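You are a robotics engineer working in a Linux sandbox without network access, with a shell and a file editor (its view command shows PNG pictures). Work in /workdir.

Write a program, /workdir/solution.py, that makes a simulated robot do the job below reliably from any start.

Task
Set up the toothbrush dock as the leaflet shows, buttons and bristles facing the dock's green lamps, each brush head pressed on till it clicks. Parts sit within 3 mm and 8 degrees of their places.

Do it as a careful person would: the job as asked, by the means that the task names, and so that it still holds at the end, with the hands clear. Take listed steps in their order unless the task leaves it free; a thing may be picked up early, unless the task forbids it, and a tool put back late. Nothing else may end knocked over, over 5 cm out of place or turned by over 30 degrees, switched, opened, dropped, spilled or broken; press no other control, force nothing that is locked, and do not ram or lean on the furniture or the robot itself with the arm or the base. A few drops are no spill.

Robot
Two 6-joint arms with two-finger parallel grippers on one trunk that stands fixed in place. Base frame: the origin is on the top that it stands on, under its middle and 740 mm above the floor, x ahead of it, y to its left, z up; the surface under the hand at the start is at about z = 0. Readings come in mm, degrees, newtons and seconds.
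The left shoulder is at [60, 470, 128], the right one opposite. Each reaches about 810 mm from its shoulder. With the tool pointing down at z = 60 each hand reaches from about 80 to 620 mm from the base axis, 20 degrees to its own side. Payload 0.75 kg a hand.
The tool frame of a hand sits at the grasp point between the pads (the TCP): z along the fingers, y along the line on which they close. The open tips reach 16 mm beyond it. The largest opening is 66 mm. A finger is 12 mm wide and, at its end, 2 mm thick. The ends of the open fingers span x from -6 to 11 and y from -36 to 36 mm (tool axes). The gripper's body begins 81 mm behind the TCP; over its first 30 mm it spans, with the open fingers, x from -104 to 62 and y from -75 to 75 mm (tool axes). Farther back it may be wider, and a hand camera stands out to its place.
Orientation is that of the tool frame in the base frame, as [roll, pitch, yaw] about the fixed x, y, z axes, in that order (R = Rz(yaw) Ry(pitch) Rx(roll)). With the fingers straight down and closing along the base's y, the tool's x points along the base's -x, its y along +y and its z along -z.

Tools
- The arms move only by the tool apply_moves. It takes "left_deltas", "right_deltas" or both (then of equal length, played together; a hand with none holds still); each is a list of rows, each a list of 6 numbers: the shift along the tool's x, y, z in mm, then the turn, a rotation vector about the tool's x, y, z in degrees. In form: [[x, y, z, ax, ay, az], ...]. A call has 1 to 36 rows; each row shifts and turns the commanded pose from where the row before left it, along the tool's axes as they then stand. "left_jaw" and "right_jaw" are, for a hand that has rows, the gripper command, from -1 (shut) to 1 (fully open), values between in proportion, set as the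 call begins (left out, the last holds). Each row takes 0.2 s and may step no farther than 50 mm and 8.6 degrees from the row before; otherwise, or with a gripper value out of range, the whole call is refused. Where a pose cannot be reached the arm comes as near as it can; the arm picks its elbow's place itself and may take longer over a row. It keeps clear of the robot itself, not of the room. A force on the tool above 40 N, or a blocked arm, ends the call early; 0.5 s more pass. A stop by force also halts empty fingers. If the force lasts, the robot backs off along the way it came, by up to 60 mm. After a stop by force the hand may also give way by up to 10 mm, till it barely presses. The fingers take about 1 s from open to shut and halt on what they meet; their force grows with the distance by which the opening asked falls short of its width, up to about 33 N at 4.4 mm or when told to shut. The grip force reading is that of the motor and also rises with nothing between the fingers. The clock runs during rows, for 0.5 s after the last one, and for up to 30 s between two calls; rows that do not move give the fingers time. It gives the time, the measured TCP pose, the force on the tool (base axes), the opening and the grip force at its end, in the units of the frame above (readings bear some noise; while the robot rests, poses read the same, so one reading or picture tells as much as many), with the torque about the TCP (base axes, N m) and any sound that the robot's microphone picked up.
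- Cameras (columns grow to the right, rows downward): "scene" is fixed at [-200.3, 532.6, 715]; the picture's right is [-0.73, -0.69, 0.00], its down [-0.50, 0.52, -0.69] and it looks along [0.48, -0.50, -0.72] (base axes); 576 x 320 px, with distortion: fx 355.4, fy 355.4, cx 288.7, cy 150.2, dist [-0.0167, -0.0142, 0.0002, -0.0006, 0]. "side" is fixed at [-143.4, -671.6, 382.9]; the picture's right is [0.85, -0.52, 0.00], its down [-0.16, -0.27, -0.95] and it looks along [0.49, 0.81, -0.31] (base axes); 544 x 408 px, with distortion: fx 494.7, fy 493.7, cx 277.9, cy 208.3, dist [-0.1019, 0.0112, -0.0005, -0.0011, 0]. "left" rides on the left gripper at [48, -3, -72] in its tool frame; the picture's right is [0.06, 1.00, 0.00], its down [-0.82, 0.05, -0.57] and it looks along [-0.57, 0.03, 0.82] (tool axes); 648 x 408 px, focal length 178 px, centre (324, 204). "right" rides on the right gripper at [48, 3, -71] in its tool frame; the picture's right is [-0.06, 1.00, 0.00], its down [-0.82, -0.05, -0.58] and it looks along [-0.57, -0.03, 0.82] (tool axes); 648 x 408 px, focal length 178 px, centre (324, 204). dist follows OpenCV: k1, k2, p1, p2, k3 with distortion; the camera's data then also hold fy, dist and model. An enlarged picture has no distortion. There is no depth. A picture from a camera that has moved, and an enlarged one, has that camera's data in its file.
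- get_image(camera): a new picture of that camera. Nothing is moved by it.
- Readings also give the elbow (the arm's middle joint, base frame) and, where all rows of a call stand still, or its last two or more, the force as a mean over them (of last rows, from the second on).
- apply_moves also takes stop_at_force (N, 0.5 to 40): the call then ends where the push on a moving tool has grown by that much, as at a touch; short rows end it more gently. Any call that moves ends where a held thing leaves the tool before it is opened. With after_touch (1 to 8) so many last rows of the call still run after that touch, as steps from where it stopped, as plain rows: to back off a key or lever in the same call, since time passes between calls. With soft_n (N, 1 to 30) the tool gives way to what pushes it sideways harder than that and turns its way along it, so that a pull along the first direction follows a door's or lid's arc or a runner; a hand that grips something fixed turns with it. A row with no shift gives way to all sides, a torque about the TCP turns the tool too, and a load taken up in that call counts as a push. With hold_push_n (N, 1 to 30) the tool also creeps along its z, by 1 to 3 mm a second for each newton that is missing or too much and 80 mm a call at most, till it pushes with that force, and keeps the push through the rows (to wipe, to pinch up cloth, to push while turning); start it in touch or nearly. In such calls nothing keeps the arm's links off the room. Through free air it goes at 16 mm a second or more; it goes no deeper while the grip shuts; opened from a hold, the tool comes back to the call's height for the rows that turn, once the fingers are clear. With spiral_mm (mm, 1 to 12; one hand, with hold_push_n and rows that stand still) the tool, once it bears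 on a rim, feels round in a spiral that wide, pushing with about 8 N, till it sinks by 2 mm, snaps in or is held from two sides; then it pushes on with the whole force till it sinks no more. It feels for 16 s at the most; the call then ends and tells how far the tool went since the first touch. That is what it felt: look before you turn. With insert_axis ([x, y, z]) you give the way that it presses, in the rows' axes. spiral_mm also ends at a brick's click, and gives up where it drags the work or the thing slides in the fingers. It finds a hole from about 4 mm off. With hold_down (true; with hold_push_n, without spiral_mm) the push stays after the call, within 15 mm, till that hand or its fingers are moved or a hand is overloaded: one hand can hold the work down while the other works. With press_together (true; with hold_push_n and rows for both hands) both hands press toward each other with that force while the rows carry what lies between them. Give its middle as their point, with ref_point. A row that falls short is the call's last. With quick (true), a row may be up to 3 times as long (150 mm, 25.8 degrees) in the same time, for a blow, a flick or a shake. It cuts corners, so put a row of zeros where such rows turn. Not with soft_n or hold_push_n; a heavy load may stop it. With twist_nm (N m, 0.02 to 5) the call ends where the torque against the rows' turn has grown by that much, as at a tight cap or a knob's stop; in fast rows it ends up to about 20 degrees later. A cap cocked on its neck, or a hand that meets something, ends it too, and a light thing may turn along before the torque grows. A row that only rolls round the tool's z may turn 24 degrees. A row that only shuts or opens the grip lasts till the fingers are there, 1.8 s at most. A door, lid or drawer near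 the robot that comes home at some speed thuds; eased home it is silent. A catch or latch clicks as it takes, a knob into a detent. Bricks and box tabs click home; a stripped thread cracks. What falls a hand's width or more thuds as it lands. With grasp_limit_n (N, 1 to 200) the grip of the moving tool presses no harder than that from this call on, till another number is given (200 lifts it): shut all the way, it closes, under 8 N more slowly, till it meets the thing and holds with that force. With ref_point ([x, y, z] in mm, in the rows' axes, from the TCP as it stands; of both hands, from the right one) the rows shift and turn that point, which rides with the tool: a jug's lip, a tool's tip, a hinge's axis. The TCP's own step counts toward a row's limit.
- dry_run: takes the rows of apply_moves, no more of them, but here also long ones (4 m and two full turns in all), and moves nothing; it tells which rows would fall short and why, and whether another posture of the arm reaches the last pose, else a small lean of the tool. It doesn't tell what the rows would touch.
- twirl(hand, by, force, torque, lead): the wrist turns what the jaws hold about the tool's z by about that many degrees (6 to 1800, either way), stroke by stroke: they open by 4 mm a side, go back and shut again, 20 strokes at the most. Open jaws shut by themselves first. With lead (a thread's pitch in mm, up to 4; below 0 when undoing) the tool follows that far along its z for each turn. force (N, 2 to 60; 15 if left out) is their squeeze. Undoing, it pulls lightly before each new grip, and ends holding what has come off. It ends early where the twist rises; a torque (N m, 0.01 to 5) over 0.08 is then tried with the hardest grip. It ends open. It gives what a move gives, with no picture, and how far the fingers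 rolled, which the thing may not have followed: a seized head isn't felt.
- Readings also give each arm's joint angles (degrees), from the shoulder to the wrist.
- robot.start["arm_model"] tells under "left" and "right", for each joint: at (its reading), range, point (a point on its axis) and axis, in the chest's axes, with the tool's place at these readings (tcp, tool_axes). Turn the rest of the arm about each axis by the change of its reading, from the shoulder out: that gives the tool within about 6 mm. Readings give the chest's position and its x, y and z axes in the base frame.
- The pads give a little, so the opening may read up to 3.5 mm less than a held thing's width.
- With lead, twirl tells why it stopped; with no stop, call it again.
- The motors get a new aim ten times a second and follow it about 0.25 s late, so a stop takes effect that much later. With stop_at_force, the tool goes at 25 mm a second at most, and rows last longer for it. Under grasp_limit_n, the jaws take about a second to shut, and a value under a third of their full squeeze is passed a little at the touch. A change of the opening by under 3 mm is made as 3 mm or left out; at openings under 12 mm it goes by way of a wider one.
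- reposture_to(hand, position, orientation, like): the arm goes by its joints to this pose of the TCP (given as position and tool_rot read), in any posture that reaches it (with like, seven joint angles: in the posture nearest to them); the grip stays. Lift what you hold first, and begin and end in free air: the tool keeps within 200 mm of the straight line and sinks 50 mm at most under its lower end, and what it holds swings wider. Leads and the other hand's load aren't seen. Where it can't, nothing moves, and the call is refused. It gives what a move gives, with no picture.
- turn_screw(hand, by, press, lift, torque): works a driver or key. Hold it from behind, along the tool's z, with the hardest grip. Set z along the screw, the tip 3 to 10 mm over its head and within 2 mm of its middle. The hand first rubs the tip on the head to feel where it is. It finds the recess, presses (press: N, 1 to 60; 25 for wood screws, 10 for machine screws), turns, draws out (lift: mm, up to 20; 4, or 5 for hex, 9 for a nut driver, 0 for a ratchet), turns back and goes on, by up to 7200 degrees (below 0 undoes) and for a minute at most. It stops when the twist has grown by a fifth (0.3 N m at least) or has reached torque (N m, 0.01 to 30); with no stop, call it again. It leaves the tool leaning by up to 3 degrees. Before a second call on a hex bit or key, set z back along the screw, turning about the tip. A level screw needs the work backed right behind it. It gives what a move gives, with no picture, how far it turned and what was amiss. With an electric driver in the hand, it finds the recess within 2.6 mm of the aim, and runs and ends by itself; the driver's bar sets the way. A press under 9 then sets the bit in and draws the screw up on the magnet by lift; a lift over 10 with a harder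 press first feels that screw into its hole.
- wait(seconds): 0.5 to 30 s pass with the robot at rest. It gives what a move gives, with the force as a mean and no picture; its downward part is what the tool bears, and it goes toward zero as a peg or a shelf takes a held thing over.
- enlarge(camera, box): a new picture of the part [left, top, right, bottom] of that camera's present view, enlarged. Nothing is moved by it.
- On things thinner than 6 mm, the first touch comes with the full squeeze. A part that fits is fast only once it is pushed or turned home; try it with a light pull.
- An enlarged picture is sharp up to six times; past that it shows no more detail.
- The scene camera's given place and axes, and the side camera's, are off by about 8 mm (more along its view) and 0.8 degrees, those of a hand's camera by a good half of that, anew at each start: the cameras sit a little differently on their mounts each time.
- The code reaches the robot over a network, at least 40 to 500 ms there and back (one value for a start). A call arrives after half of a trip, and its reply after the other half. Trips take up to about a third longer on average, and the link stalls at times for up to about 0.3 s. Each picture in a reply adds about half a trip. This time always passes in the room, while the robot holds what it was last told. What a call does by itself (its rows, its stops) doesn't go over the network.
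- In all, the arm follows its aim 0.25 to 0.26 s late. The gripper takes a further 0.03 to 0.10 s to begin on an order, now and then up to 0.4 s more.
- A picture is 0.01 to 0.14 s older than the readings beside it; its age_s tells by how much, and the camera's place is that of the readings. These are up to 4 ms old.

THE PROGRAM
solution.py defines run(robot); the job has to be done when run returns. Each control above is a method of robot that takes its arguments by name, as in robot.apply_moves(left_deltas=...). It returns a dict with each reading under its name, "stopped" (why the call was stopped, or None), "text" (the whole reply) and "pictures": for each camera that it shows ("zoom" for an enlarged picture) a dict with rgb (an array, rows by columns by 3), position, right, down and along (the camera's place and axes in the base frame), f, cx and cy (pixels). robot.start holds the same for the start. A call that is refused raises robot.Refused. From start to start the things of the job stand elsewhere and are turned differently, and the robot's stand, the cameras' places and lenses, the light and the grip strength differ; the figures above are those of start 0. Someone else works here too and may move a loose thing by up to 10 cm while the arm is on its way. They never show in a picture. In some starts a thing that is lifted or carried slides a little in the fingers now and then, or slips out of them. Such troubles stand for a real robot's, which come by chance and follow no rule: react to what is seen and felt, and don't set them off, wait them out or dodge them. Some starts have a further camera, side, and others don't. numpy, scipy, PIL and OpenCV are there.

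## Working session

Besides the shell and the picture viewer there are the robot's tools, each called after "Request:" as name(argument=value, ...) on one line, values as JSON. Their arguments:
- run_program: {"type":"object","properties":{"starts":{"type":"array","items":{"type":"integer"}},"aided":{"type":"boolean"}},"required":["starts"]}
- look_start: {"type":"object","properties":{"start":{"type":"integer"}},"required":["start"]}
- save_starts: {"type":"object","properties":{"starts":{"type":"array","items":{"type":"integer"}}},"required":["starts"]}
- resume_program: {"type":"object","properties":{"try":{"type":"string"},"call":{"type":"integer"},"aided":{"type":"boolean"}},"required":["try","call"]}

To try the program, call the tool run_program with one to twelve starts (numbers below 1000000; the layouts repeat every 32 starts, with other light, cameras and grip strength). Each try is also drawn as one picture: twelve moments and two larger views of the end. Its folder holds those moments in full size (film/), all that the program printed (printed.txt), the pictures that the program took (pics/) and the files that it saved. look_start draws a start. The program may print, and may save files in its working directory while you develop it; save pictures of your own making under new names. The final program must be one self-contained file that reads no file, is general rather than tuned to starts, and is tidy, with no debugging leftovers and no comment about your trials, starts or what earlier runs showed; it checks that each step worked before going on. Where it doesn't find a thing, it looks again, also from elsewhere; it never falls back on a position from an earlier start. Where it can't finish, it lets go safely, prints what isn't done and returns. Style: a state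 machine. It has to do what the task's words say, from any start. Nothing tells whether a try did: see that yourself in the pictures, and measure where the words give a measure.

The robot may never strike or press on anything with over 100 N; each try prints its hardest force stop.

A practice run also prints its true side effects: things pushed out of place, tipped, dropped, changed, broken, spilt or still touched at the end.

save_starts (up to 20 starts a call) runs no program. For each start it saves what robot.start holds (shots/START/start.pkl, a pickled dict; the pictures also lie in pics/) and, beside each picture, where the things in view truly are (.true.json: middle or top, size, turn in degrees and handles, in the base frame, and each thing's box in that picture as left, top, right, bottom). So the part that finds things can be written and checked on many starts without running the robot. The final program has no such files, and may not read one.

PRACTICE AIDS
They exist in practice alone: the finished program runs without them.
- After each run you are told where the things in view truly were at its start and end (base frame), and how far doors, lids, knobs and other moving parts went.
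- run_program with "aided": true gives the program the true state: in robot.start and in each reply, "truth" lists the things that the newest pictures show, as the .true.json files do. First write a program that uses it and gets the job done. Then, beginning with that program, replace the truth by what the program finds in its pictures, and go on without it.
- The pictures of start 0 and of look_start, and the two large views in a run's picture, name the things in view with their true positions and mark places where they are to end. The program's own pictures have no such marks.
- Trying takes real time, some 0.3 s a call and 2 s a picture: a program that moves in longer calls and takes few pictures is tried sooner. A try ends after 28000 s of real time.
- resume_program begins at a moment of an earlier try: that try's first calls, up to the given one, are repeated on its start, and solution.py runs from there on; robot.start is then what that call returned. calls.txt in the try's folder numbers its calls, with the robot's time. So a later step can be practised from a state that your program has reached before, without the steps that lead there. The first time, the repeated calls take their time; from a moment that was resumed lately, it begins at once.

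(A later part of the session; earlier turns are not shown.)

```bash
cd /workdir/dev; cat m8_job.py
```

```text
from m7_eyes import *  # BUILD-DROP
from contextlib import suppress  # BUILD-TOP
from enum import Enum  # BUILD-TOP
# ---------------------------------------------------------------- the job, as a state machine

State = Enum("State", "RAISE_HANDS SURVEY CHOOSE FIND_FRONT PICK CARRY SET_DOWN ALIGN INSERT PRESS TURN RELEASE CHECK RECOVER PUT_ASIDE VERIFY LET_GO PARK DONE")

# places to look at the table from, for the left hand: x, y, z, heading, tilt; a list for each attempt
LOOKOUTS = (((290, 230, 320, 180, 0), (225, 270, 305, 180, 26), (330, 240, 320, 180, -14)),
            ((200, 160, 290, 150, 16), (330, 400, 320, 90, -15), (330, 140, 310, -150, -15)),
            ((180, 330, 310, -120, 10), (260, 110, 300, 100, 0), (350, 330, 320, 180, -12)))
PARKING = (250, 470, 300, 180, 0)
ENTRY = {"tray": POST_TOP - DOCK_TOP, "handle": POST_TOP - DOCK_TOP - TRAY_FLOOR, "ring": COLLAR_TOP - SHOULDER_TOP, "head": SHAFT_TOP - COLLAR_TOP}
AIM_WITHIN = {"tray": 0.6, "handle": 0.8, "ring": 0.9, "head": 0.6}
CARRY_RISE = 60.0
SEATED_WITHIN = {"tray": (5.0, 2.5), "handle": (6.0, 4.0), "ring": (5.0, 8.0), "head": (8.0, 8.0)}   # height and lean; a part that is caught stands well above
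SHAFT_GRIP = 21.0   # height over its seat from which a head may grip the shaft
MOST_FORCE = 32.0
HANDLE_TOP = box_corners((36, 36, 70), (0, 0, 140))
MOST_FAILURES, MOST_MISHAPS, MOST_SEARCHES = 8, 40, 3


class Lost(Exception):
    """A thing isn't where it was last seen."""


class Step:
    """A part and its seat on the thing beneath it."""

    def __init__(self, part, base, offset, needs):
        self.part, self.base, self.offset, self.needs = part, base, pose(offset), needs
        self.focus = HANDLE_TOP if base.kind == "handle" else None
        self.seated = self.done = self.clicked = self.front_sought = False
        self.twist = 0.0   # by which a seated handle and its head are turned off the lamps
        self.failures, self.full_presses, self.barred = 0, 0, []

    @property
    def seat(self):
        return self.base.T @ self.offset

    @property
    def ready(self):
        return self.base.T is not None and all(need.done for need in self.needs)

    @property
    def on_base(self):
        off = (inv(self.seat) @ self.part.T)[:3, 3] if self.base.T is not None else np.full(3, np.inf)
        return np.linalg.norm(off[:2]) < 8 and -14 < off[2] < ENTRY[self.part.kind] + 4

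    def judge(self):
        """Decides from the poses of part and base, as one camera has just seen them, whether the step is done."""
        part, base, off = self.part, self.base, inv(self.seat) @ self.part.T
        height, lean = SEATED_WITHIN[part.kind]
        self.clicked = self.clicked and self.on_base
        pressed = part.kind != "head" or self.clicked or self.full_presses > 1 and off[2, 3] < 2.5
        self.done = self.seated = self.on_base and off[2, 3] < height and lean_of(off) < lean and pressed
        part.rests_on = base if self.on_base else None
        part.level = base.level + self.offset[2, 3] if self.seated and base.level is not None else None
        base.riders.pop(part, None)
        if self.seated:
            part.put(self.seat @ upright(0, 0, 0, yaw_of(off)))
        if self.seated and base.kind == "handle":
            base.riders[part] = inv(base.T) @ part.T
        if self.seated and part.kind == "handle":
            turns = [yaw_of(off @ offset) for piece, offset in part.pieces if piece.kind != "ring"]
            self.twist = (min(turns) + max(turns)) / 2
            self.done = part.faced and (np.abs(turns).max() < min(3.5 + self.failures, 7.0) or abs(self.twist) < 2)
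        trace("judge", self.part.name, six(off), self.done, self.twist)  # DEV


class Job:
    def __init__(self, robot):
        self.robot = robot
        self.arms = [Arm(robot, side) for side in ("left", "right")]
        self.dock, self.leaflet, tray = make_dock(), make_leaflet(), make_tray()
        block, board = make_holders()
        layers = [[Step(tray, self.dock, (0, POST_Y, DOCK_TOP), [])], [], [], []]
        for number, k in enumerate((1, 0, 2)):
            handle, ring, head = make_handle(BRUSHES[k][0]), make_ring(BRUSHES[k][1]), make_head(number + 1)
            handle.holder, head.holder = block, board
            layers[1].append(Step(handle, self.dock, ((k - 1) * POST_PITCH, POST_Y, DOCK_TOP + TRAY_FLOOR), layers[0]))
            layers[2].append(Step(ring, handle, (0, 0, SHOULDER_TOP), layers[1][-1:]))
            layers[3].append(Step(head, handle, (0, 0, COLLAR_TOP), layers[2][-1:]))
        self.steps = sum(layers, [])
        self.things = [make_pole(), self.dock, self.leaflet, board, block] + [step.part for step in self.steps]
        self.eyes = Eyes(robot, self.arms, self.things)
        self.step, self.plan, self.goal_turn = None, None, EYE
        self.errands = []   # steps whose parts are first to be put aside
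        self.searching, self.parked = True, set()
        self.mishaps = self.reviews = self.carries = 0

    def run(self, state=State.RAISE_HANDS):
        while state is not State.DONE:
            trace_state(self, state)  # DEV
            try:
                state = getattr(self, state.name.lower())()
            except Lost as lost:
                trace("LOST", lost.args[0].name)  # DEV
                self.forget(lost.args[0])
                state = self.after_mishap(state)
            except Exception as trouble:
                trace_trouble(trouble)  # DEV
                state = self.after_mishap(state)
        left = [step.part.name for step in self.steps if not step.done]
        print("Not in place: " + ", ".join(left) if left else "The dock is set up.")

    def after_mishap(self, state):
        self.mishaps += 1
        if self.step:
            self.step.failures += 1
        if state in (State.LET_GO, State.PARK):
            return State.PARK if state is State.LET_GO else State.DONE
        return State.RECOVER if self.mishaps < MOST_MISHAPS else State.LET_GO

    # ------------------------------------------------------------ moving about

    def other(self, arm):
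        return self.arms[1 - self.arms.index(arm)]

    def placed(self, but=None):
        """The things with their poses; one that is lost still counts as being where it was."""
        poses = [(thing, thing.was if thing.T is None else thing.T) for thing in self.things if thing is not but and not thing.rides]
        return [(thing, T) for thing, T in poses if T is not None]

    def space(self, arm):
        """The arm's room; while things are being sought, it keeps above all that they might fill."""
        placed, floor = self.placed(but=arm.load), 0.0
        if self.searching and not arm.load:
            floor = max([thing.top + 25 for thing in self.things if thing.T is None and thing is not self.leaflet], default=0.0)
            if self.leaflet.T is None:
                placed += [(self.leaflet, upright(520, y, 0, -90)) for y in (-200, 200)]
        return Space(arm, self.other(arm), placed, floor)

    def lookout(self, arm, place):
        x, y, z, heading, tilt = place
        side = np.sign(SHOULDER[arm.side][1])
        return arm.joints_for(pose((x, side * y, z), tool_down(side * heading, tilt)))

    def go(self, arm, q, opening=None):
        """Travels to these joint angles, with the other arm parked."""
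        if joint_room(q) < -0.4:
            raise Interrupted("the place is out of reach")
        self.make_room(arm)
        self.travel(arm, q, opening)

    def make_room(self, arm):
        other = self.other(arm)
        if other not in self.parked:
            self.travel(other, self.lookout(other, PARKING))
            self.parked.add(other)

    def travel(self, arm, q, opening=None):
        route = self.space(arm).route(arm.goal, q, max(arm.opening, opening or 0), load_balls(arm))
        if route is None:
            raise Interrupted("there is no free way")
        self.parked.discard(arm)
        arm.travel(route, 24.0 if arm.load else 36.0, opening=opening)

    @staticmethod
    def rise(arm, height, pace=15.0):
        """Goes straight up, as far as the arm reaches."""
        path = arm.joints_for(shifted(arm.tool_at(arm.goal), np.outer(np.linspace(0, height, 2 + int(abs(height) / pace))[1:], UP)))
        path[:, 0] = np.clip(path[:, 0], Q_LOW[0], Q_HIGH[0])
        path = path[np.cumprod(joint_room(path) > min(joint_room(arm.goal), 0) - 0.3) > 0]
        if height > 1 and len(path):
            arm.travel(path, 1.1 * pace)

    # ------------------------------------------------------------ finding things

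    def sought(self, patience):
        """The things that aren't found, but for those that so many searches have missed."""
        return [thing for thing in self.things if thing.T is None and thing.misses < patience]

    def cargo(self, thing):
        """All that stands on a thing."""
        return [piece for other in self.things if other.rests_on is thing for piece in [other] + self.cargo(other)]

    def forget(self, thing):
        """Marks a thing as not found, with all that it stood on or under, since they may have moved together."""
        while thing.rests_on:
            thing = thing.rests_on
        lost = [piece for piece in [thing] + self.cargo(thing) if piece.T is not None]
        for piece in lost:
            piece.was, piece.T = piece.T, None
            piece.mark = piece.last_view = piece.level = None
            if not any(rider.kind == "head" for rider in piece.riders):
                piece.riders = {}
        for step in self.steps:
            if step.part in lost and not step.part.rides:
                step.done = step.seated = step.front_sought = False

    def note_drop(self, arm):
        """Marks the part that left the fingers as not found; over its seat, it may have fallen into place."""
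        part, arm.load, on_base = arm.load, None, self.step.on_base
        pieces = [part] + self.cargo(part)
        self.forget(part)
        for piece in pieces:
            piece.fell_at, piece.was = piece.was[:3, 3], None
        if on_base:
            part.was = self.step.seat @ self.goal_turn @ pose(SHAFT_GRIP * UP * (part.kind == "head"))

    def look_around(self, attempt):
        views = []
        for arm in self.arms:
            for place in LOOKOUTS[attempt] if not arm.load else ():
                q = self.lookout(arm, place)
                if joint_room(q) > 0 and self.space(arm).gaps(q[None], FULL_OPENING).min() > 8:
                    self.go(arm, q, FULL_OPENING)
                    views.append(self.eyes.picture(arm))
        return views

    def evidence(self, thing, views):
        for pic in views:
            pic.camera = pic.arm.camera_at(pic.q)
        cargo = self.cargo(thing) + [other for other in self.things if other.holder is thing and other.T is None]
        return Evidence(views, thing, [other for other in self.eyes.known(but=thing) if other is not thing.holder], cargo)

    def visit(self, arm, thing, T, facing=None, unlike=()):
        """Takes the arm's camera to where it sees a thing well; False if there is no such place."""
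        self.make_room(arm)
        for q in self.eyes.viewpoints(self.space(arm), thing, T, facing, unlike)[:4]:
            with suppress(Interrupted):
                self.travel(arm, q)
                return True
        return False

    def arms_near(self, T):
        """The arms with empty hands, the nearer first."""
        return sorted((arm for arm in self.arms if not arm.load), key=lambda arm: np.linalg.norm(T[:3, 3] - SHOULDER[arm.side]))

    def inspect(self, thing, T, arms):
        """Looks closely at where a thing is guessed to be; if its outline fits, it is found, and the arm is returned."""
        propped = thing.fell_at is not None and thing.rests_on is None and (lean_of(T) > 1 or T[2, 3] > 1)
        cov = loose_spread(T, 9, 4) if thing.kind == "leaflet" else loose_spread(T, 4, 4, *((4, 4) if propped or lies(T) else (0.5, 0.4)))
        postures = {arm: [] for arm in arms}
        for arm in 2 * arms[:1] + 2 * arms[1:]:
            if sum(map(len, postures.values())) < (3 if thing.rests_on else 2) and self.visit(arm, thing, T, unlike=postures[arm]):
                postures[arm].append(arm.q)
                fit, pic = self.eyes.identify(arm, thing, T, cov)
                if fit:
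                    thing.put(fit.T)
                    thing.last_view = arm, pic.q
                    if thing.kind in ("dock", "holder"):
                        thing.mark, thing.level = self.eyes.calibration.add(arm, pic.q, fit), 0.0
                        self.update_marks()
                    return arm
        return None

    def update_marks(self):
        for thing in self.things:
            if thing.mark is not None:
                thing.T = self.eyes.calibration.marks[thing.mark]

    def calibrate(self, arm):
        """Views the dock from new postures till the arm's errors are known; False if the dock is no longer there."""
        postures, misses = [seen[1] for seen in self.eyes.calibration.sightings if seen[0] is arm], 0
        while misses < 3 and sum(seen[0] is arm for seen in self.eyes.calibration.sightings) < 4:
            fit = None
            if self.visit(arm, self.dock, self.dock.T, unlike=postures):
                postures.append(arm.q)
                fit, pic = self.eyes.identify(arm, self.dock, self.dock.T, loose_spread(self.dock.T, 0.5, 0.2), self.dock.mark)
            if fit and abs(wrap(yaw_of(fit.T) - yaw_of(self.dock.T))) < 25:
                self.eyes.calibration.add(arm, pic.q, fit, self.dock.mark)
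                self.update_marks()
            else:
                misses += 1
        return misses < 3

    def find_dock_first(self, views):
        """Finds the dock before the arms are calibrated, when each picture has to stand by itself."""
        found = [(score, T, pic.arm) for pic in views for score, T in guesses(self.evidence(self.dock, [pic]))]
        for score, T, arm in sorted(found, key=lambda guess: -guess[0])[:5]:
            if self.inspect(self.dock, T, [arm]):
                if not (self.calibrate(arm) and self.calibrate(self.other(arm))):
                    self.forget(self.dock)
                return

    def is_free(self, thing, T):
        """Whether a thing can be here without cutting into another."""
        others = [(other, other.T) for other in self.eyes.known(but=thing) if other is not thing.holder and other.holder is not thing]
        return Space(self.arms[0], None, others).room_for(carry(T, thing.inner)[None], 0.0)[0] > 1

    def candidates(self, thing, views):
        """Poses at which to look for a thing: where it stood, on what carried it; in its holder; wherever its colour shows."""
        support, holder = thing.rests_on, thing.holder
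        if thing.was is not None:
            yield support.T @ inv(support.was) @ thing.was if support and support.T is not None else thing.was
        thing.rests_on, thing.faced, evidence = None, thing.kind != "handle", self.evidence(thing, views)
< truncated lines 289-390 >
...f):
        part = self.step.part
        return Planner(self.arms, self.placed(but=part), part, self.step.seat if self.step.ready else None)

    def choose(self):
        """Takes the next step that is open and can be done, and plans the part's next move."""
        for self.step in self.errands[:1]:
            if self.step.part.T is not None and self.step.failures < MOST_FAILURES + 2:
                self.plan = self.planner().best(self.step.barred, aside=True)
                if self.plan:
                    trace_plan(self)  # DEV
                    return State.PICK
        self.errands = []
        for self.step in self.steps:
            step = self.step
            if not step.done and step.failures < MOST_FAILURES and step.part.T is not None and step.ready:
                if not (step.part.faced or step.front_sought or lies(step.part.T)):
                    return State.FIND_FRONT
                self.plan = self.planner().best(step.barred)
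                if self.plan:
                    trace_plan(self)  # DEV
                    return State.PICK
                step.failures += 3
                self.errands = self.errands_to_free(step)
                if self.errands:
                    return State.CHOOSE
                raise Lost(step.part)
        self.step = self.plan = None
        return State.SURVEY if self.sought(MOST_SEARCHES) else State.VERIFY

    def errands_to_free(self, step):
        """For a part that is hemmed in: the steps of the fewest handles to take off the dock, and its own; each part goes aside."""
        handles = [other for other in self.steps if other.part.kind == "handle" and other.done]
        handles.sort(key=lambda other: np.linalg.norm(other.part.T[:2, 3] - carry(step.part.T, step.part.middle)[:2]))
        for count in range(1, len(handles) + 1):
            gone = [other.part for other in handles[:count]]
            rest = [(thing, T) for thing, T in self.placed(but=step.part) if thing not in gone]
            if Planner(self.arms, rest, step.part, None).best(aside=True):
                return handles[:count] + [step]
        return []

    def find_front(self):
        """Looks at a handle from one side after the other till its panel shows."""
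        step, handle = self.step, self.step.part
        step.front_sought = True
        near, far = self.arms_near(handle.T)
        for arm, turn in ((near, 0), (near, 110), (near, -110), (far, 40), (far, 180), (near, 180)):
            if self.visit(arm, handle, handle.T, spin(2, turn) @ -handle.T[:3, 1]):
                self.remeasure(arm, handle, loose_spread(handle.T, 2.5, 3, 0.5, 0.6))
                if handle.faced:
                    if step.on_base:
                        self.judge(step, arm)
                    break
        return State.CHOOSE

    def see_part(self, cov, most_turn):
        """Measures the part that is to be picked, and tells by how much it is spun; the grasp follows only a slight spin."""
        part, before = self.step.part, self.step.part.T
        self.remeasure(self.plan.arm, part, cov)
        turn = yaw_of(inv(before) @ part.T)
        if lies(part.T) or abs(turn) > most_turn and part.kind != "tray":
            self.plan.tool = upright(0, 0, 0, -turn) @ self.plan.tool
        return abs(turn)

    def pick(self):
        part, plan, arm = self.step.part, self.plan, self.plan.arm
        stays = self.step.on_base and not self.errands and (part.kind == "head" or self.step.seated and part.faced and abs(self.step.twist) < 25)
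        self.step.barred.append((arm, plan.tool))
        self.go(arm, arm.joints_for(shifted(part.T @ plan.tool, RISE_OVER[part.kind] * UP)), plan.opening)
        turn = self.see_part(loose_spread(part.T, 2.5, 3, 0.5, 0.6), 20)
        cost = hand_cost(Space(arm, None, self.placed()), (part.T @ plan.tool)[None], np.array([plan.opening]), 20.0)[0]
        if not np.isfinite(cost) or turn > 20 and not lies(part.T):
            raise Interrupted("the grasp no longer fits")
        arm.slide(*shifted(part.T @ plan.tool, np.outer((RISE_OVER[part.kind] - 8, 10), UP)))
        arm.correct(0.6)
        for _ in range(3):
            arm.settle(part.T @ plan.tool, 0.9)
            self.see_part(loose_spread(part.T, 1.0, 1.5, 0.5, 0.4), 6)
            off = six(inv(part.T @ plan.tool) @ arm.tool)
            trace("grasp off", off)  # DEV
            miss = np.abs(off[:3] / (1.5, 1.0, 2.0)).max()
            if miss < 1:
                break
        if miss > 2.2:
            raise Interrupted("the fingers do not get round the part")
        if stays:
            self.eyes.measure(arm, self.step.base, loose_spread(self.step.base.T, 1.0, 0.7), self.step.focus)
        arm.set_opening(0.0)
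        trace("grip", arm.opening, plan.width)  # DEV
        if not max(plan.width - 5, 0.3) < arm.opening < plan.width + 2.5:
            raise Interrupted("the fingers did not close on the part")
        in_hand = inv(arm.tool) @ part.T
        in_hand[1, 3] -= carry(in_hand, carry(plan.tool, PAD))[1]
        arm.load, arm.in_hand, arm.held_width = part, in_hand, arm.opening
        part.rests_on = part.mark = part.level = None
        self.goal_turn, self.carries = EYE, 0
        if stays:
            plan.spot = None
            return State.PRESS if part.kind == "head" else State.TURN
        self.step.done = self.step.seated = False
        self.rise(arm, CARRY_RISE, 10.0)
        self.see_load(arm)
        self.step.barred.pop()
        part.holder = None
        if not part.faced and plan.spot is None and self.step.failures < MOST_FAILURES // 2:
            self.step.failures += 2
            return State.PUT_ASIDE
        return State.CARRY

    def goal(self):
        """Where the part in the hand is to go."""
        return (self.step.seat if self.plan.spot is None else self.plan.spot) @ self.goal_turn

    def upward(self):
        return self.step.seat[:3, 2] if self.plan.spot is None else UP

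    def aim(self, height):
        """The tool's pose with the part so high over its goal."""
        return shifted(self.goal(), height * self.upward()) @ inv(self.plan.arm.in_hand)

    def height(self):
        """How high the part is over its goal."""
        return (self.step.part.T - self.goal())[:3, 3] @ self.upward()

    def stuck_on(self):
        """Whether the part in the hand is a head so far down its shaft that it would lift the handle."""
        step = self.step
        return step.part.kind == "head" and self.plan.spot is None and step.base.T is not None and self.height() < SHAFT_GRIP

    def carry(self):
        arm, part = self.plan.arm, self.step.part
        self.goal_turn, turns = EYE, likenesses_of(part)
        self.carries += 1
        tools = self.goal() @ turns @ inv(arm.in_hand)
        space = Space(arm, None, self.placed(but=part) + [(part, self.goal())])
        cost = hand_cost(space, tools, np.full(len(tools), self.plan.opening), CARRY_RISE)
        cost += np.linalg.norm((arm.joints_for(tools) - arm.goal) * JOINT_COST, axis=1) / 150
        if not np.isfinite(cost).any():
            self.carries += 3
            raise Interrupted("the part can't be placed as it is held")
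        self.goal_turn = turns[cost.argmin()]
        self.go(arm, arm.joints_for(self.aim(CARRY_RISE)))
        return State.ALIGN if self.plan.spot is None else State.SET_DOWN

    def put_aside(self):
        """Finds a spot on the table for a part that can't go to its seat as it is held."""
        self.step.barred.append((self.plan.arm, self.plan.tool))
        self.plan.spot = self.planner().spot_for(self.plan.arm, self.plan.opening)
        return State.LET_GO if self.plan.spot is None else State.CARRY

    def set_down(self):
        arm = self.plan.arm
        self.eyes.measure_load(arm)
        arm.slide(self.aim(16.0))
        arm.correct(0.6)
        arm.settle(self.aim(6.0), 1.0)
        if not self.lower(1.0, -1.0, -3.0, -5.0, -7.0, -9.0):
            raise Interrupted("the part did not meet the table")
        return State.RELEASE

    def lower(self, *heights):
        """Lowers the part through these heights over its goal till something bears it, and tells whether something does."""
        arm = self.plan.arm
        for height in heights:
            arm.slide(self.aim(height), pace=4.0)
            trace("lower", height, self.height(), arm.force)  # DEV
            if arm.force[2] > TOUCH or height <= -3 and self.height() > height + 2:
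                return True
        return False

    def see_base(self, arm):
        self.remeasure(arm, self.step.base, loose_spread(self.step.base.T, 1.0, 0.7, 0.5, 0.4), self.step.focus)

    def peek(self, arm):
        """Moves aside as far as it takes for the camera to see the base past the part in the hand."""
        asides = np.vstack([[0, 0, 0], around(25, [0], 8), around(50, [0], 8)]) @ self.goal()[:3, :3].T
        postures = arm.joints_for(shifted(self.aim(CARRY_RISE), asides))
        free = joint_room(postures) > 0.5
        free[free] = self.space(arm).gaps(postures[free], arm.opening, load_balls(arm)).min(1) > 10
        shown = [self.eyes.shows(arm, q, self.step.base, self.step.focus) if ok else 0 for q, ok in zip(postures, free)]
        best = np.argmax(np.minimum(shown, 120) - 0.7 * np.linalg.norm(asides, axis=1))
        trace("peek", shown, best)  # DEV
        if best:
            arm.travel([postures[best]], 15.0)

    def align(self):
        arm, step = self.plan.arm, self.step
        height, within = ENTRY[step.part.kind] + 4.0, AIM_WITHIN[step.part.kind]
        self.peek(arm)
        if self.see_load(arm) and self.carries < 3:
            return State.CARRY
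        self.see_base(arm)
        arm.slide(self.aim(CARRY_RISE), self.aim(height + 10))
        arm.correct(0.6)
        for attempt in range(4):
            arm.settle(self.aim(height), within, arm.in_hand[:3, 3])
            if self.see_load(arm) and self.carries < 3:
                return State.CARRY
            if self.eyes.shows(arm, arm.q, step.base, step.focus) > 90:
                self.see_base(arm)
            off = six(inv(self.goal() @ pose(height * UP)) @ step.part.T)
            trace("align", attempt, off)  # DEV
            if np.linalg.norm(off[:2]) < within + 0.15 * attempt and abs(off[2]) < 3 and np.abs(off[3:]).max() < 1 + 0.3 * attempt:
                break
        return State.INSERT

    def insert(self):
        kind = self.step.part.kind
        self.lower(ENTRY[kind] - 3.5, ENTRY[kind] - 6.5)
        if self.height() > ENTRY[kind] - 2.7:
            raise Interrupted("the part does not go on")
        if kind == "head":
            return State.PRESS
        self.lower(0.5, -2.5)
        if self.height() > SEATED_WITHIN[kind][0]:
            raise Interrupted("the part does not go down")
        return State.RELEASE

    def press(self):
        """Pushes the head down its shaft, with no more force than keeps it going, till it clicks."""
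        arm, seat, force = self.plan.arm, self.goal(), 0.0
        arm.heard_click = False
        while not arm.heard_click and force < MOST_FORCE and carry(inv(seat) @ arm.tool, PAD)[2] > 6.5:
            before = self.height()
            arm.push(self.aim(before - 2.5), -force * seat[:3, 2], seat[:3, 3])
            trace("press", force, six(inv(self.goal()) @ arm.load.T), arm.force, arm.heard_click, carry(inv(seat) @ arm.tool, PAD)[2], arm.opening)  # DEV
            arm.correct(0.5, arm.joints_for(self.aim(self.height())))
            if self.height() > before - 1.5 and not arm.heard_click:
                force += 2.5
                if force in (7.5, 15.0):
                    self.eyes.measure_load(arm)
        self.step.full_presses += force >= MOST_FORCE
        return State.RELEASE

    def turn(self):
        """Twists a handle on its post till the brush faces the lamps."""
        arm = self.plan.arm
        arm.slide(turned_about(arm.tool_at(arm.goal), self.step.part.T[:3, 3], spin(2, -self.step.twist)), pace=5.0)
        return State.RELEASE

    def release(self):
        arm, step = self.plan.arm, self.step
        arm.relax()
        step.clicked |= arm.heard_click and self.stuck_on()
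        height = 0.0 if step.clicked else max(self.height(), 0.0)
        step.part.put(shifted(self.goal(), height * self.upward()) @ upright(0, 0, 0, yaw_of(inv(self.goal()) @ step.part.T)))
        step.part.rests_on = step.base if self.plan.spot is None else None
        step.part.level = None if step.part.rests_on or lies(step.part.T) else 0.0
        step.part.last_view, step.front_sought = (arm, arm.q), False
        arm.load, arm.heard_click, self.errands = None, False, self.errands[1:]
        arm.set_opening(self.plan.opening)
        self.rise(arm, RISE_OVER[step.part.kind], 12.0)
        return State.CHECK

    def check(self):
        arm, step = self.plan.arm, self.step
        self.remeasure(arm, step.part, loose_spread(step.part.T, 1.5, 3.0, 1.5, 1.2))
        if self.plan.spot is None:
            self.judge(step, arm)
        step.failures += 0 if step.done else 1 if self.plan.spot is None else 0.5
        return State.CHOOSE

    def recover(self):
        """Gets the hands clear after a mishap, and goes on from what is left."""
        for arm in self.arms:
            if arm in self.parked:
                continue
            if arm.dropped:
                self.note_drop(arm)
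            if arm.load and self.stuck_on() and self.step.on_base:
                return State.RELEASE
            if not arm.load and self.plan and arm is self.plan.arm and arm.opening < self.plan.opening - 3:
                arm.set_opening(self.plan.opening)
            self.rise(arm, min(CARRY_RISE if arm.load else 90.0, 310 - arm.tool[2, 3]), 12.0)
        return State.SURVEY if self.sought(1) else self.going_on()

    def verify(self):
        """Looks the finished dock over, and opens again any step that no longer holds."""
        self.reviews += 1
        done = [step for step in self.steps if step.done]
        if not done or self.reviews > 3:
            return State.PARK
        for step in done:
            if step.base is self.dock:
                self.review(step)
        return State.PARK if all(step.done for step in done) else State.CHOOSE

    def let_go(self):
        """Lowers a part that can't be put anywhere else till it touches, and opens the fingers."""
        for arm in self.arms:
            if arm.load:
                part, arm.load = arm.load, None
                try:
                    arm.slide(shifted(arm.tool, -part.T[2, 3] * UP), pace=8.0, stop_at_force=8)
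                except Interrupted:
                    arm.resync()
                arm.set_opening(self.plan.opening)
                self.rise(arm, 90.0)
        return State.PARK

    def park(self):
        for arm in self.arms:
            self.make_room(arm)
        return State.DONE


def run(robot):
    Job(robot).run()
```

```bash
cd /workdir/dev; sed -n 286,393p m8_job.py
```

```text
        if thing.was is not None:
            yield support.T @ inv(support.was) @ thing.was if support and support.T is not None else thing.was
        thing.rests_on, thing.faced, evidence = None, thing.kind != "handle", self.evidence(thing, views)
        if holder and holder.T is not None:
            slots = holder.T @ upright(0, 0, 0, 180.0 * (holder.T[0, 1] < 0)) @ np.array(holder.slots)
            yield from (T for T in slots[np.argsort(-evidence.scores(slots).sum(0))] if self.is_free(thing, T))
        last = thing.fell_at if thing.was is None else thing.was[:3, 3]
        for area in [TABLE_AREA] if last is None else [last[:2, None] + (-135, 135), TABLE_AREA]:
            trace("guesses", thing.name, [(round(score, 2), six(T).round()) for score, T in guesses(evidence, area)])  # DEV
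            yield from (T for score, T in guesses(evidence, area) if self.is_free(thing, T))
        thing.rests_on = support

    def find(self, thing, views):
        for T in self.candidates(thing, views):
            arm = self.inspect(thing, T, self.arms_near(T))
            if arm:
                holder = thing.holder
                in_holder = holder and holder.T is not None and np.linalg.norm((holder.T @ np.array(holder.slots) - thing.T)[:, :3, 3], axis=1).min() < 7
                thing.rests_on, level = (holder, holder.slots[0][2, 3]) if in_holder else (None, 0.0)
                thing.level = level if abs(thing.T[2, 3] - level) < 3.5 and lean_of(thing.T) < 3 else None
                for step in self.steps:
                    if step.part is thing and step.on_base:
                        self.judge(step, arm)
                return

    def remeasure(self, arm, thing, cov, focus=None):
        """Checks that a thing is where it was, and takes its place as this camera now sees it."""
        if not (self.eyes.measure(arm, thing, cov, focus) or self.eyes.measure(arm, thing, cov + loose_spread(thing.T, 6, 6))):
            raise Lost(thing)

    def see_load(self, arm):
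        """Measures how the part sits in the fingers, and tells whether it has slid much."""
        before = arm.in_hand
        if not self.eyes.measure_load(arm):
            raise Interrupted("the part doesn't show in the fingers")
        return np.abs(six(inv(before) @ arm.in_hand)).max() > 4

    def judge(self, step, arm):
        """Judges a step whose part this arm has just measured."""
        self.eyes.measure(arm, step.base, loose_spread(step.base.T, 1.0, 0.7), step.focus)
        step.judge()

    def review(self, step):
        """Judges a step anew from a good view of its part, and of the head that the part may carry."""
        part, postures = step.part, []
        for arm in 2 * self.arms_near(part.T):
            if self.visit(arm, part, part.T, -part.T[:3, 1] if part.kind == "handle" else None, postures):
                postures.append(arm.q)
                if self.eyes.measure(arm, part, loose_spread(part.T, 1.5, 2.5)):
                    for other in self.steps:
                        head = other.part
                        if head.kind == "head" and head in part.riders and self.eyes.measure(arm, head, loose_spread(head.T, 1.0, 3.0)):
                            other.judge()
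                    return self.judge(step, arm)
        if postures:
            raise Lost(part)

    # ------------------------------------------------------------ states

    def raise_hands(self):
        for arm in self.arms:
            self.rise(arm, 310 - arm.tool[2, 3], 25.0)
        for arm in self.arms:
            arm.travel([self.lookout(arm, PARKING)], 36.0)
            self.parked.add(arm)
        for arm in self.arms:
            for place in LOOKOUTS[0]:
                self.go(arm, self.lookout(arm, place), FULL_OPENING)
                self.eyes.picture(arm)
                pics = []
                for opening in (FULL_OPENING, 24.0):
                    arm.set_opening(opening)
                    pics.append(self.eyes.picture(arm, carry(arm.tool, box_corners((14, opening + 24, 26), (3, 0, 4))), 12.0))
                if self.eyes.find_fingers(arm, pics):
                    break
        return State.SURVEY

    def survey(self):
        self.searching = True
        for attempt in range(len(LOOKOUTS)):
            views = self.look_around(attempt)
            trace_views(self, views)  # DEV
            if len(self.eyes.calibration.sightings) < 8:
                self.find_dock_first(views)
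                if self.dock.T is None:
                    continue
            for thing in self.sought(MOST_SEARCHES):
                self.find(thing, views)
            if not self.sought(MOST_SEARCHES):
                break
        for thing in self.things:
            thing.misses = thing.misses + 1 if thing.T is None else 0
        self.searching = False
        trace_survey(self)  # DEV
        return self.going_on()

    def going_on(self):
        """The state from which to go on after an interruption."""
        if not any(arm.load for arm in self.arms):
            return State.CHOOSE
        if self.step.failures >= MOST_FAILURES + 3:
            return State.LET_GO
        return State.CARRY if self.step.ready and self.carries < 3 and self.step.failures < MOST_FAILURES else State.PUT_ASIDE

    def planner(self):
        part = self.step.part
        return Planner(self.arms, self.placed(but=part), part, self.step.seat if self.step.ready else None)
```

```bash
cd /workdir/dev; cat m5_arm.py; cat m1_kin.py
```

```text
from m4_parts import *  # BUILD-DROP
from m0_dev import *  # BUILD-DROP
# ---------------------------------------------------------------- arms and their calibration

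PLAY = np.array([0.1, 0.75, 0.38, 0.28, 0.38, 0.16])        # degrees by which a moving joint trails its command
REST_SCATTER = spread_of(0.1, 0.3, 0.22, 0.2, 0.25, 0.15)     # degrees by which it comes to rest off the expected place
STIFFNESS = np.array([0.75, 4.6, 3.9, 0.7, 0.65, 0.2])      # N m per degree
CAMERA_MOUNT = {"left": step_of([47.4, -2.8, -72.35, -28.1, -26.45, 83.66]), "right": step_of([47.35, 2.9, -70.9, -26.87, -28.54, 90.22])}
ARM_DOUBT = np.array([4, 4, 4, 0.5, 0.5, 0.5] + [2.2] * 6 + [0.01, 0.15, 0.15, 0.3, 0.3, 0.01] + [0.9, 0.9, 0.9, 0.4, 0.4, 0.4])
CAMERA_NOISE = spread_of(0.5, 0.5, 0.5, 0.12, 0.12, 0.12)
FULL_OPENING = 66.0
TOUCH = 8.0   # newtons upward that are more than the joints' friction shows


class Interrupted(Exception):
    """A move ended before its last row, or the thing in the hand is gone."""


class Arm:
    """An arm: where its fingers and camera truly are, and moves that allow for the play in its joints."""

    def __init__(self, robot, side):
        self.robot, self.side = robot, side
        self.eye = CAMERA_MOUNT[side]   # the camera, seen from the fingers
        self.set_errors(np.zeros(len(ARM_DOUBT)))
        self.load, self.in_hand, self.held_width = None, None, 0.0
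        self.heard_click = False
        self.take(robot.start)
        self.resync()

    def set_errors(self, errors):
        """Errors of the base's pose, the joints' zeros, their sag under weight, and the camera's mount."""
        self.errors = errors
        self.base = pose(SHOULDER[self.side]) @ step_of(errors[:6]) @ pose(-SHOULDER[self.side])
        self.wrist = self.eye @ step_of(errors[18:])

    def bent(self, q):
        return q + self.errors[6:12] + self.errors[12:18] * weight_torques(self.side, q)

    def camera_at(self, q):
        return self.base @ fk(self.side, self.bent(q)) @ self.wrist

    def tool_at(self, q):
        return self.camera_at(q) @ inv(self.eye)

    def joints_for(self, T):
        q = ik(self.side, inv(self.base) @ T @ self.eye @ inv(self.wrist)) - self.errors[6:12]
        return q - self.errors[12:18] * weight_torques(self.side, q)

    def camera_rates(self, q):
        """How the camera's pose, in its own axes, changes with each of the errors."""
        camera = fk(self.side, self.bent(q)) @ self.wrist
        joints = adjoint(pose(R=camera[:3, :3].T)) @ jacobian(self.side, self.bent(q), camera[:3, 3])
        return np.hstack([adjoint(inv(camera) @ pose(SHOULDER[self.side])), joints, joints * weight_torques(self.side, q), np.eye(6)])

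    @property
    def tool(self):
        return self.tool_at(self.q)

    @property
    def dropped(self):
        return self.load is not None and self.opening < self.held_width - max(1.5, 0.35 * self.held_width)

    def take(self, reply):
        turn = Rotation.from_euler("xyz", reply[self.side + "_tool_rot"], degrees=True)
        self.q = ik(self.side, pose(reply[self.side + "_position"], turn.as_matrix()))
        self.opening = float(reply[self.side + "_gripper_width"])
        self.force = np.array(reply[self.side + "_force"], float)
        if self.load:
            self.load.put(self.tool @ self.in_hand)
        self.listen(reply)

    def listen(self, reply):
        self.heard_click |= any("heard" in line and ("snap" in line or "click" in line) for line in reply["text"].splitlines())

    def resync(self):
        """Takes the command to stand where the arm does."""
        self.command, self.goal, self.lead, self.trim = self.q.copy(), self.q.copy(), np.zeros(6), np.zeros(6)
        J = jacobian(self.side, self.q, np.zeros(3))
        self.command_doubt = 36 * J @ REST_SCATTER @ J.T

    def send(self, commands, opening=None, **options):
        """Plays a list of joint commands as rows."""
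        rows = []
        for command in commands:
            whole = six(inv(fk(self.side, self.command)) @ fk(self.side, command))
            parts = 1 + int(max(np.linalg.norm(whole[:3]) / 45, np.linalg.norm(whole[3:]) / 8.2))
            poses = fk(self.side, np.linspace(self.command, command, parts + 1))
            rows += six(inv(poses[:-1]) @ poses[1:]).tolist()
            self.command = np.array(command)
        if opening is not None:
            options[self.side + "_jaw"] = float(np.clip(2 * opening / FULL_OPENING - 1, -1, 1))
        for first in range(0, len(rows), 36):
            reply = self.robot.apply_moves(**{self.side + "_deltas": rows[first:first + 36]}, **options)
            self.take(reply)
            trace_move(self, reply, len(rows))  # DEV
            if reply["stopped"] or "out of reach" in reply["text"]:
                self.resync()
                raise Interrupted(reply["stopped"] or "a pose was out of reach")
            if self.dropped:
                self.goal = self.command - self.lead - self.trim
                raise Interrupted("the fingers are empty")

    def follow(self, path, pace=30.0, **options):
        """Goes through a list of joint angles at so many mm a row, each joint led by its play."""
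        commands = []
        for q in path:
            ends = fk(self.side, np.linspace(self.goal, q, 5))
            steps = six(inv(ends[:-1]) @ ends[1:])
            length = max(np.linalg.norm(steps[:, :3], axis=1).sum() / pace, np.linalg.norm(steps[:, 3:], axis=1).sum() / min(7.0, pace / 2))
            for point in np.linspace(self.goal, q, 2 + int(length))[1:]:
                self.lead = np.clip(self.lead + 10 * (point - self.goal), -PLAY, PLAY)
                self.goal = point
                commands.append(point + self.lead + self.trim)
        self.send(commands + commands[-1:], **options)

    def travel(self, path, pace=30.0, **options):
        """A move through free air; what is left of the way then shows where the command truly stands."""
        self.trim = np.zeros(6)
        self.follow(path, pace, **options)
        J = jacobian(self.side, self.q, np.zeros(3))
        noise = J @ REST_SCATTER @ J.T
        gain = self.command_doubt @ np.linalg.inv(self.command_doubt + noise)
        self.command = self.command + np.linalg.solve(J, gain @ J @ np.clip(self.q - self.goal, -3, 3))
        self.command_doubt = (np.eye(6) - gain) @ self.command_doubt + 0.002 * noise

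    def correct(self, gain, goal=None):
        """Takes part of what the joints still lack into the next commands."""
        self.trim = self.trim + gain * np.clip((self.goal if goal is None else goal) - self.q, -1.5, 1.5)

    def slide(self, *ends, pace=15.0, **options):
        """Takes the tool along straight ways from the last goal through these poses."""
        poses = [self.tool_at(self.goal)]
        for end in ends:
            way = six(inv(poses[-1]) @ end)
            count = 1 + int(max(np.linalg.norm(way[:3]) / (0.95 * pace), np.linalg.norm(way[3:]) / 6))
            poses += [poses[-1] @ step_of(way * k / count) for k in range(1, count + 1)]
        path = self.joints_for(np.array(poses[1:]))
        self.check_reach(path)
        self.follow(path, pace, **options)

    def check_reach(self, path):
        """Refuses a way through nearby poses on which a joint would pass its limit or have to swing round."""
        if joint_room(path).min() < -0.4 or np.abs(np.diff(np.vstack([self.goal, path]), axis=0)).max() > 45:
            raise Interrupted("the way is out of reach")

    def settle(self, T, tolerance, point=(0, 0, 0), tries=4, rise=10.0):
        """Comes to rest at a pose from above, every joint leaning the way that it will go on; the miss counts at a point of the tool."""
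        above, q = path = self.joints_for(np.array([shifted(T, rise * UP), T]))
        self.check_reach(path)
        way = np.where(q < above, -1, 1) * np.maximum(np.abs(q - above), 0.25)
        for attempt in range(tries):
            self.follow([q - way, q], 6.0)
            miss = np.r_[carry(self.tool, point) - carry(T, point), six(self.tool @ inv(T))[3:]]
            trace("settle", miss, self.goal - self.q)  # DEV
            if max(np.linalg.norm(miss[:2]), abs(miss[2]) / 3, np.linalg.norm(miss[3:])) < tolerance or self.force[2] > TOUCH + 3:
                return
            if attempt < tries - 1:
                self.correct(0.7 if attempt == 0 else 0.45)

    def push(self, T, force, point):
        """Aims at a pose, with the joints' commands so far ahead that the tool pushes with this force at a point."""
        ahead = np.degrees(jacobian(self.side, self.q, point)[:3].T @ force) / 1000 / STIFFNESS
        self.goal = self.joints_for(T)
        self.send(list(np.linspace(self.command, self.goal + self.lead + self.trim + ahead, 4)[[1, 2, 3, 3]]))

    def relax(self):
        """Brings the command back to where the arm stands, so that it stops pressing."""
        self.goal, self.lead, self.trim = self.q.copy(), np.zeros(6), np.zeros(6)
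        self.send(list(np.linspace(self.command, self.goal, 3)[1:]))

    def set_opening(self, opening, **options):
        self.send([self.command] * 5, opening, **options)


class Calibration:
    """Fits the errors of both arms, and the places of the things that they saw, to all sightings at once."""

    def __init__(self, arms):
        self.arms, self.marks, self.sightings = arms, [], []
        self.cov = np.diag(np.tile(ARM_DOUBT ** 2, len(arms)))

    def _rates(self, arm, q, seen, mark):
        rates = np.zeros((6, len(self.arms) * len(ARM_DOUBT) + 3 * len(self.marks)))
        first = self.arms.index(arm) * len(ARM_DOUBT)
        rates[:, first:first + len(ARM_DOUBT)] = adjoint(inv(seen)) @ arm.camera_rates(q)
        if mark is not None:
            first = len(self.arms) * len(ARM_DOUBT) + 3 * mark
            rates[:, first:first + 3] = -np.eye(6)[:, [0, 1, 5]]
        return rates

    def doubt(self, arm, q, T, mark=None, last_view=None):
        """Covariance, in a thing's axes, of where it appears to this arm's camera, given its mark or its last view."""
        seen = inv(arm.camera_at(q)) @ T
        rates = self._rates(arm, q, seen, mark)
        if mark is None and last_view:
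            rates -= self._rates(*last_view, inv(last_view[0].camera_at(last_view[1])) @ T, None)
        return rates @ self.cov @ rates.T + 2 * moved_spread(inv(seen), CAMERA_NOISE)

    def add(self, arm, q, fit, mark=None):
        """Takes in the sighting of a thing that stands on the table, and returns the number of its mark."""
        seen = inv(arm.camera_at(q)) @ fit.T
        if mark is None:
            mark = len(self.marks)
            self.marks.append(upright(*fit.T[:2, 3], 0, yaw_of(fit.T)))
        info = fit.info / 1.5
        weight = info @ np.linalg.inv(np.eye(6) + moved_spread(inv(seen), CAMERA_NOISE) @ info)
        self.sightings.append((arm, q, seen, (weight + weight.T) / 2 / max(1.0, fit.miss / 0.33) ** 6, mark))
        for _ in range(3):
            self._improve()
        return mark

    def _improve(self):
        errors = np.concatenate([arm.errors for arm in self.arms] + [np.zeros(3 * len(self.marks))])
        prior = np.concatenate([np.tile(ARM_DOUBT ** -2, len(self.arms)), np.full(3 * len(self.marks), 1e-6)])
        normal, pull = np.diag(prior), prior * errors
        for arm, q, seen, weight, mark in self.sightings:
            miss, rates = six(inv(self.marks[mark]) @ arm.camera_at(q) @ seen), self._rates(arm, q, seen, mark)
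            normal += rates.T @ weight @ rates
            pull += rates.T @ weight @ miss
        self.cov = np.linalg.inv(normal)
        errors -= self.cov @ pull
        for k, arm in enumerate(self.arms):
            arm.set_errors(errors[k * len(ARM_DOUBT):(k + 1) * len(ARM_DOUBT)])
        for k, (x, y, yaw) in enumerate(errors[len(self.arms) * len(ARM_DOUBT):].reshape(-1, 3)):
            self.marks[k] = self.marks[k] @ upright(x, y, 0, yaw)


import numpy as np  # BUILD-TOP
import cv2  # BUILD-TOP
from scipy.spatial.transform import Rotation  # BUILD-TOP
# ---------------------------------------------------------------- poses

EYE = np.eye(4)
UP = np.array([0.0, 0.0, 1.0])


def unit(v):
    v = np.asarray(v, float)
    return v / np.maximum(np.linalg.norm(v, axis=-1, keepdims=True), 1e-12)


def wrap(angle):
    return (angle + 180.0) % 360.0 - 180.0


def ramp(x, lo, hi):
    return np.clip((x - lo) / (hi - lo), 0, 1)


def rot(vec):
    """Rotation matrix of a rotation vector in degrees."""
    return cv2.Rodrigues(np.radians(np.asarray(vec, float)))[0]


def spin(axis, angle):
    """Rotation matrices about the x, y or z axis (0, 1, 2) for any array of angles in degrees."""
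    angle = np.radians(angle)
    i, j = (axis + 1) % 3, (axis + 2) % 3
    R = np.zeros(np.shape(angle) + (3, 3))
    R[..., axis, axis] = 1
    R[..., i, i] = R[..., j, j] = np.cos(angle)
    R[..., j, i], R[..., i, j] = np.sin(angle), -np.sin(angle)
    return R


def pose(p=(0, 0, 0), R=EYE[:3, :3]):
    T = np.zeros(np.broadcast_shapes(np.shape(p)[:-1], np.shape(R)[:-2]) + (4, 4))
    T[..., :3, :3], T[..., :3, 3], T[..., 3, 3] = R, p, 1
    return T


def upright(x, y, z, yaw):
    return pose((x, y, z), spin(2, yaw))


def inv(T):
    R = np.swapaxes(T[..., :3, :3], -1, -2)
    return pose(-(R @ T[..., :3, 3:])[..., 0], R)


def carry(T, points):
    points = np.asarray(points, float)
    if T.ndim == 2:
        return points @ T[:3, :3].T + T[:3, 3]
    return points @ np.swapaxes(T[..., :3, :3], -1, -2) + T[..., None, :3, 3]


def shifted(T, d):
    return pose(T[..., :3, 3] + d, T[..., :3, :3])


def turned_about(T, point, R):
    return pose(point, R) @ pose(-np.asarray(point, float)) @ T


def step_of(v):
    """Pose of a shift (mm) and a rotation vector (degrees)."""
    return pose(v[:3], rot(v[3:6]))


def six(T):
    return np.concatenate([T[..., :3, 3], Rotation.from_matrix(T[..., :3, :3]).as_rotvec(degrees=True)], -1)


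def yaw_of(T):
    return np.degrees(np.arctan2(T[1, 0] - T[0, 1], T[0, 0] + T[1, 1]))


def lean_of(T):
    return np.degrees(np.arccos(np.clip(T[2, 2], -1, 1)))


def lies(T):
    return lean_of(T) > 40


def swing(a, b):
    """Shortest rotation that takes direction a to direction b."""
    axis = np.cross(unit(a), unit(b))
    return rot(unit(axis) * np.degrees(np.arctan2(np.linalg.norm(axis), unit(a) @ unit(b))))


def tool_down(heading, tilt=0.0):
    """Fingers down, camera side towards `heading`; a positive tilt swings the fingers to the camera side."""
    return spin(2, heading) @ spin(0, 180.0) @ spin(1, tilt)


def adjoint(T):
    """Carries a small step given in the axes of T into the axes of the frame that T is given in."""
    R, (x, y, z) = T[:3, :3], T[:3, 3]
    A = np.zeros((6, 6))
    A[:3, :3] = A[3:, 3:] = R
    A[:3, 3:] = np.radians(np.array([[0, -z, y], [z, 0, -x], [-y, x, 0]]) @ R)
    return A


def spread_of(*sigmas):
    return np.diag(np.square(np.array(sigmas, float)))


def moved_spread(T, cov):
    A = adjoint(T)
    return A @ cov @ A.T


def mesh(*axes):
    """All combinations of the values on each axis, one flat array an axis."""
    return [a.ravel() for a in np.meshgrid(*[np.asarray(a, float) for a in axes], indexing="ij")]


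# ---------------------------------------------------------------- arm kinematics

SHOULDER = {"left": np.array([60.0, 470.0, 128.0]), "right": np.array([60.0, -470.0, 128.0])}
UPPER_ARM, ELBOW_OFFSET, FOREARM, HAND = 300.0, 59.55, 300.0, 199.7
Q_LOW = np.array([-76.0, -70.0, 14.0, -120.0, 14.0, -172.0])
Q_HIGH = np.array([76.0, 68.0, 160.0, 120.0, 124.0, 172.0])


def chain(side, q):
    """Tool pose, a point on each joint's axis, and the axes, for joint angles in degrees."""
    q = np.asarray(q, float)
    R, p = np.broadcast_to(np.eye(3), q.shape[:-1] + (3, 3)), np.broadcast_to(SHOULDER[side], q.shape[:-1] + (3,))
    points, axes = [], []
    links = ((0, 0, 0), (ELBOW_OFFSET, 0, UPPER_ARM), (0, 0, FOREARM), (0, 0, 0), (0, 0, 0), (0, 0, HAND))
    for joint, (axis, link) in enumerate(zip((2, 1, 1, 2, 1, 2), links)):
        points.append(p)
        axes.append(R[..., axis])
        R = R @ spin(axis, q[..., joint])
        p = p + R @ np.array(link, float)
    return pose(p, R), np.stack(points, -2), np.stack(axes, -2)


def fk(side, q):
    return chain(side, q)[0]


def jacobian(side, q, point):
    """Shift (mm) and turn (degrees) of a point that rides on the tool, in base axes, per degree of each joint."""
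    _, points, axes = chain(side, q)
    return np.vstack([np.radians(np.cross(axes, point - points)).T, axes.T])


def ik(side, T):
    """Joint angles with the elbow up and the wrist bent down; beyond the arm's length, the elbow comes out past its limit."""
    w = T[..., :3, 3] - HAND * T[..., :3, 2] - SHOULDER[side]
    upper = np.hypot(UPPER_ARM, ELBOW_OFFSET)
    span = np.clip(np.linalg.norm(w, axis=-1), 30, upper + FOREARM - 1e-6)
    slope = np.arctan2(np.hypot(w[..., 0], w[..., 1]), w[..., 2])
    first = slope - np.arccos((upper ** 2 + span ** 2 - FOREARM ** 2) / (2 * upper * span))
    second = slope + np.arccos((FOREARM ** 2 + span ** 2 - upper ** 2) / (2 * FOREARM * span))
    turn, lift = np.arctan2(w[..., 1], w[..., 0]), first - np.arctan2(ELBOW_OFFSET, UPPER_ARM)
    M = spin(1, -np.degrees(second)) @ spin(2, -np.degrees(turn)) @ T[..., :3, :3]
    return np.degrees(np.stack([turn, lift, second - lift, np.arctan2(M[..., 1, 2], M[..., 0, 2]),
                                np.arccos(np.clip(M[..., 2, 2], -1, 1)), np.arctan2(M[..., 2, 1], -M[..., 2, 0])], -1))


def joint_room(q):
    """Degrees left to the nearest working limit of a joint, or till the wrist is too near the turret's axis."""
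    lift, fore = np.radians(q[..., 1]), np.radians(q[..., 1] + q[..., 2])
    out = UPPER_ARM * np.sin(lift) + ELBOW_OFFSET * np.cos(lift) + FOREARM * np.sin(fore)
    return np.minimum(np.minimum(q - Q_LOW, Q_HIGH - q).min(-1), (out - 100) / 8)


def weight_torques(side, q):
    """Rough torque (N m) of the arm's own weight about each joint."""
    T, points, axes = chain(side, q)
    torque = np.zeros(np.shape(q))
    for mass, centre, joints in ((0.8, points[..., 1:3, :].mean(-2), 2), (0.7, points[..., 2:4, :].mean(-2), 3),
                                 (0.9, T[..., :3, 3] - 115 * T[..., :3, 2], 6)):
        lever = centre[..., None, :] - points[..., :joints, :]
        torque[..., :joints] += (np.cross(lever, -0.00981 * mass * UP) * axes[..., :joints, :]).sum(-1)
    return torque
```

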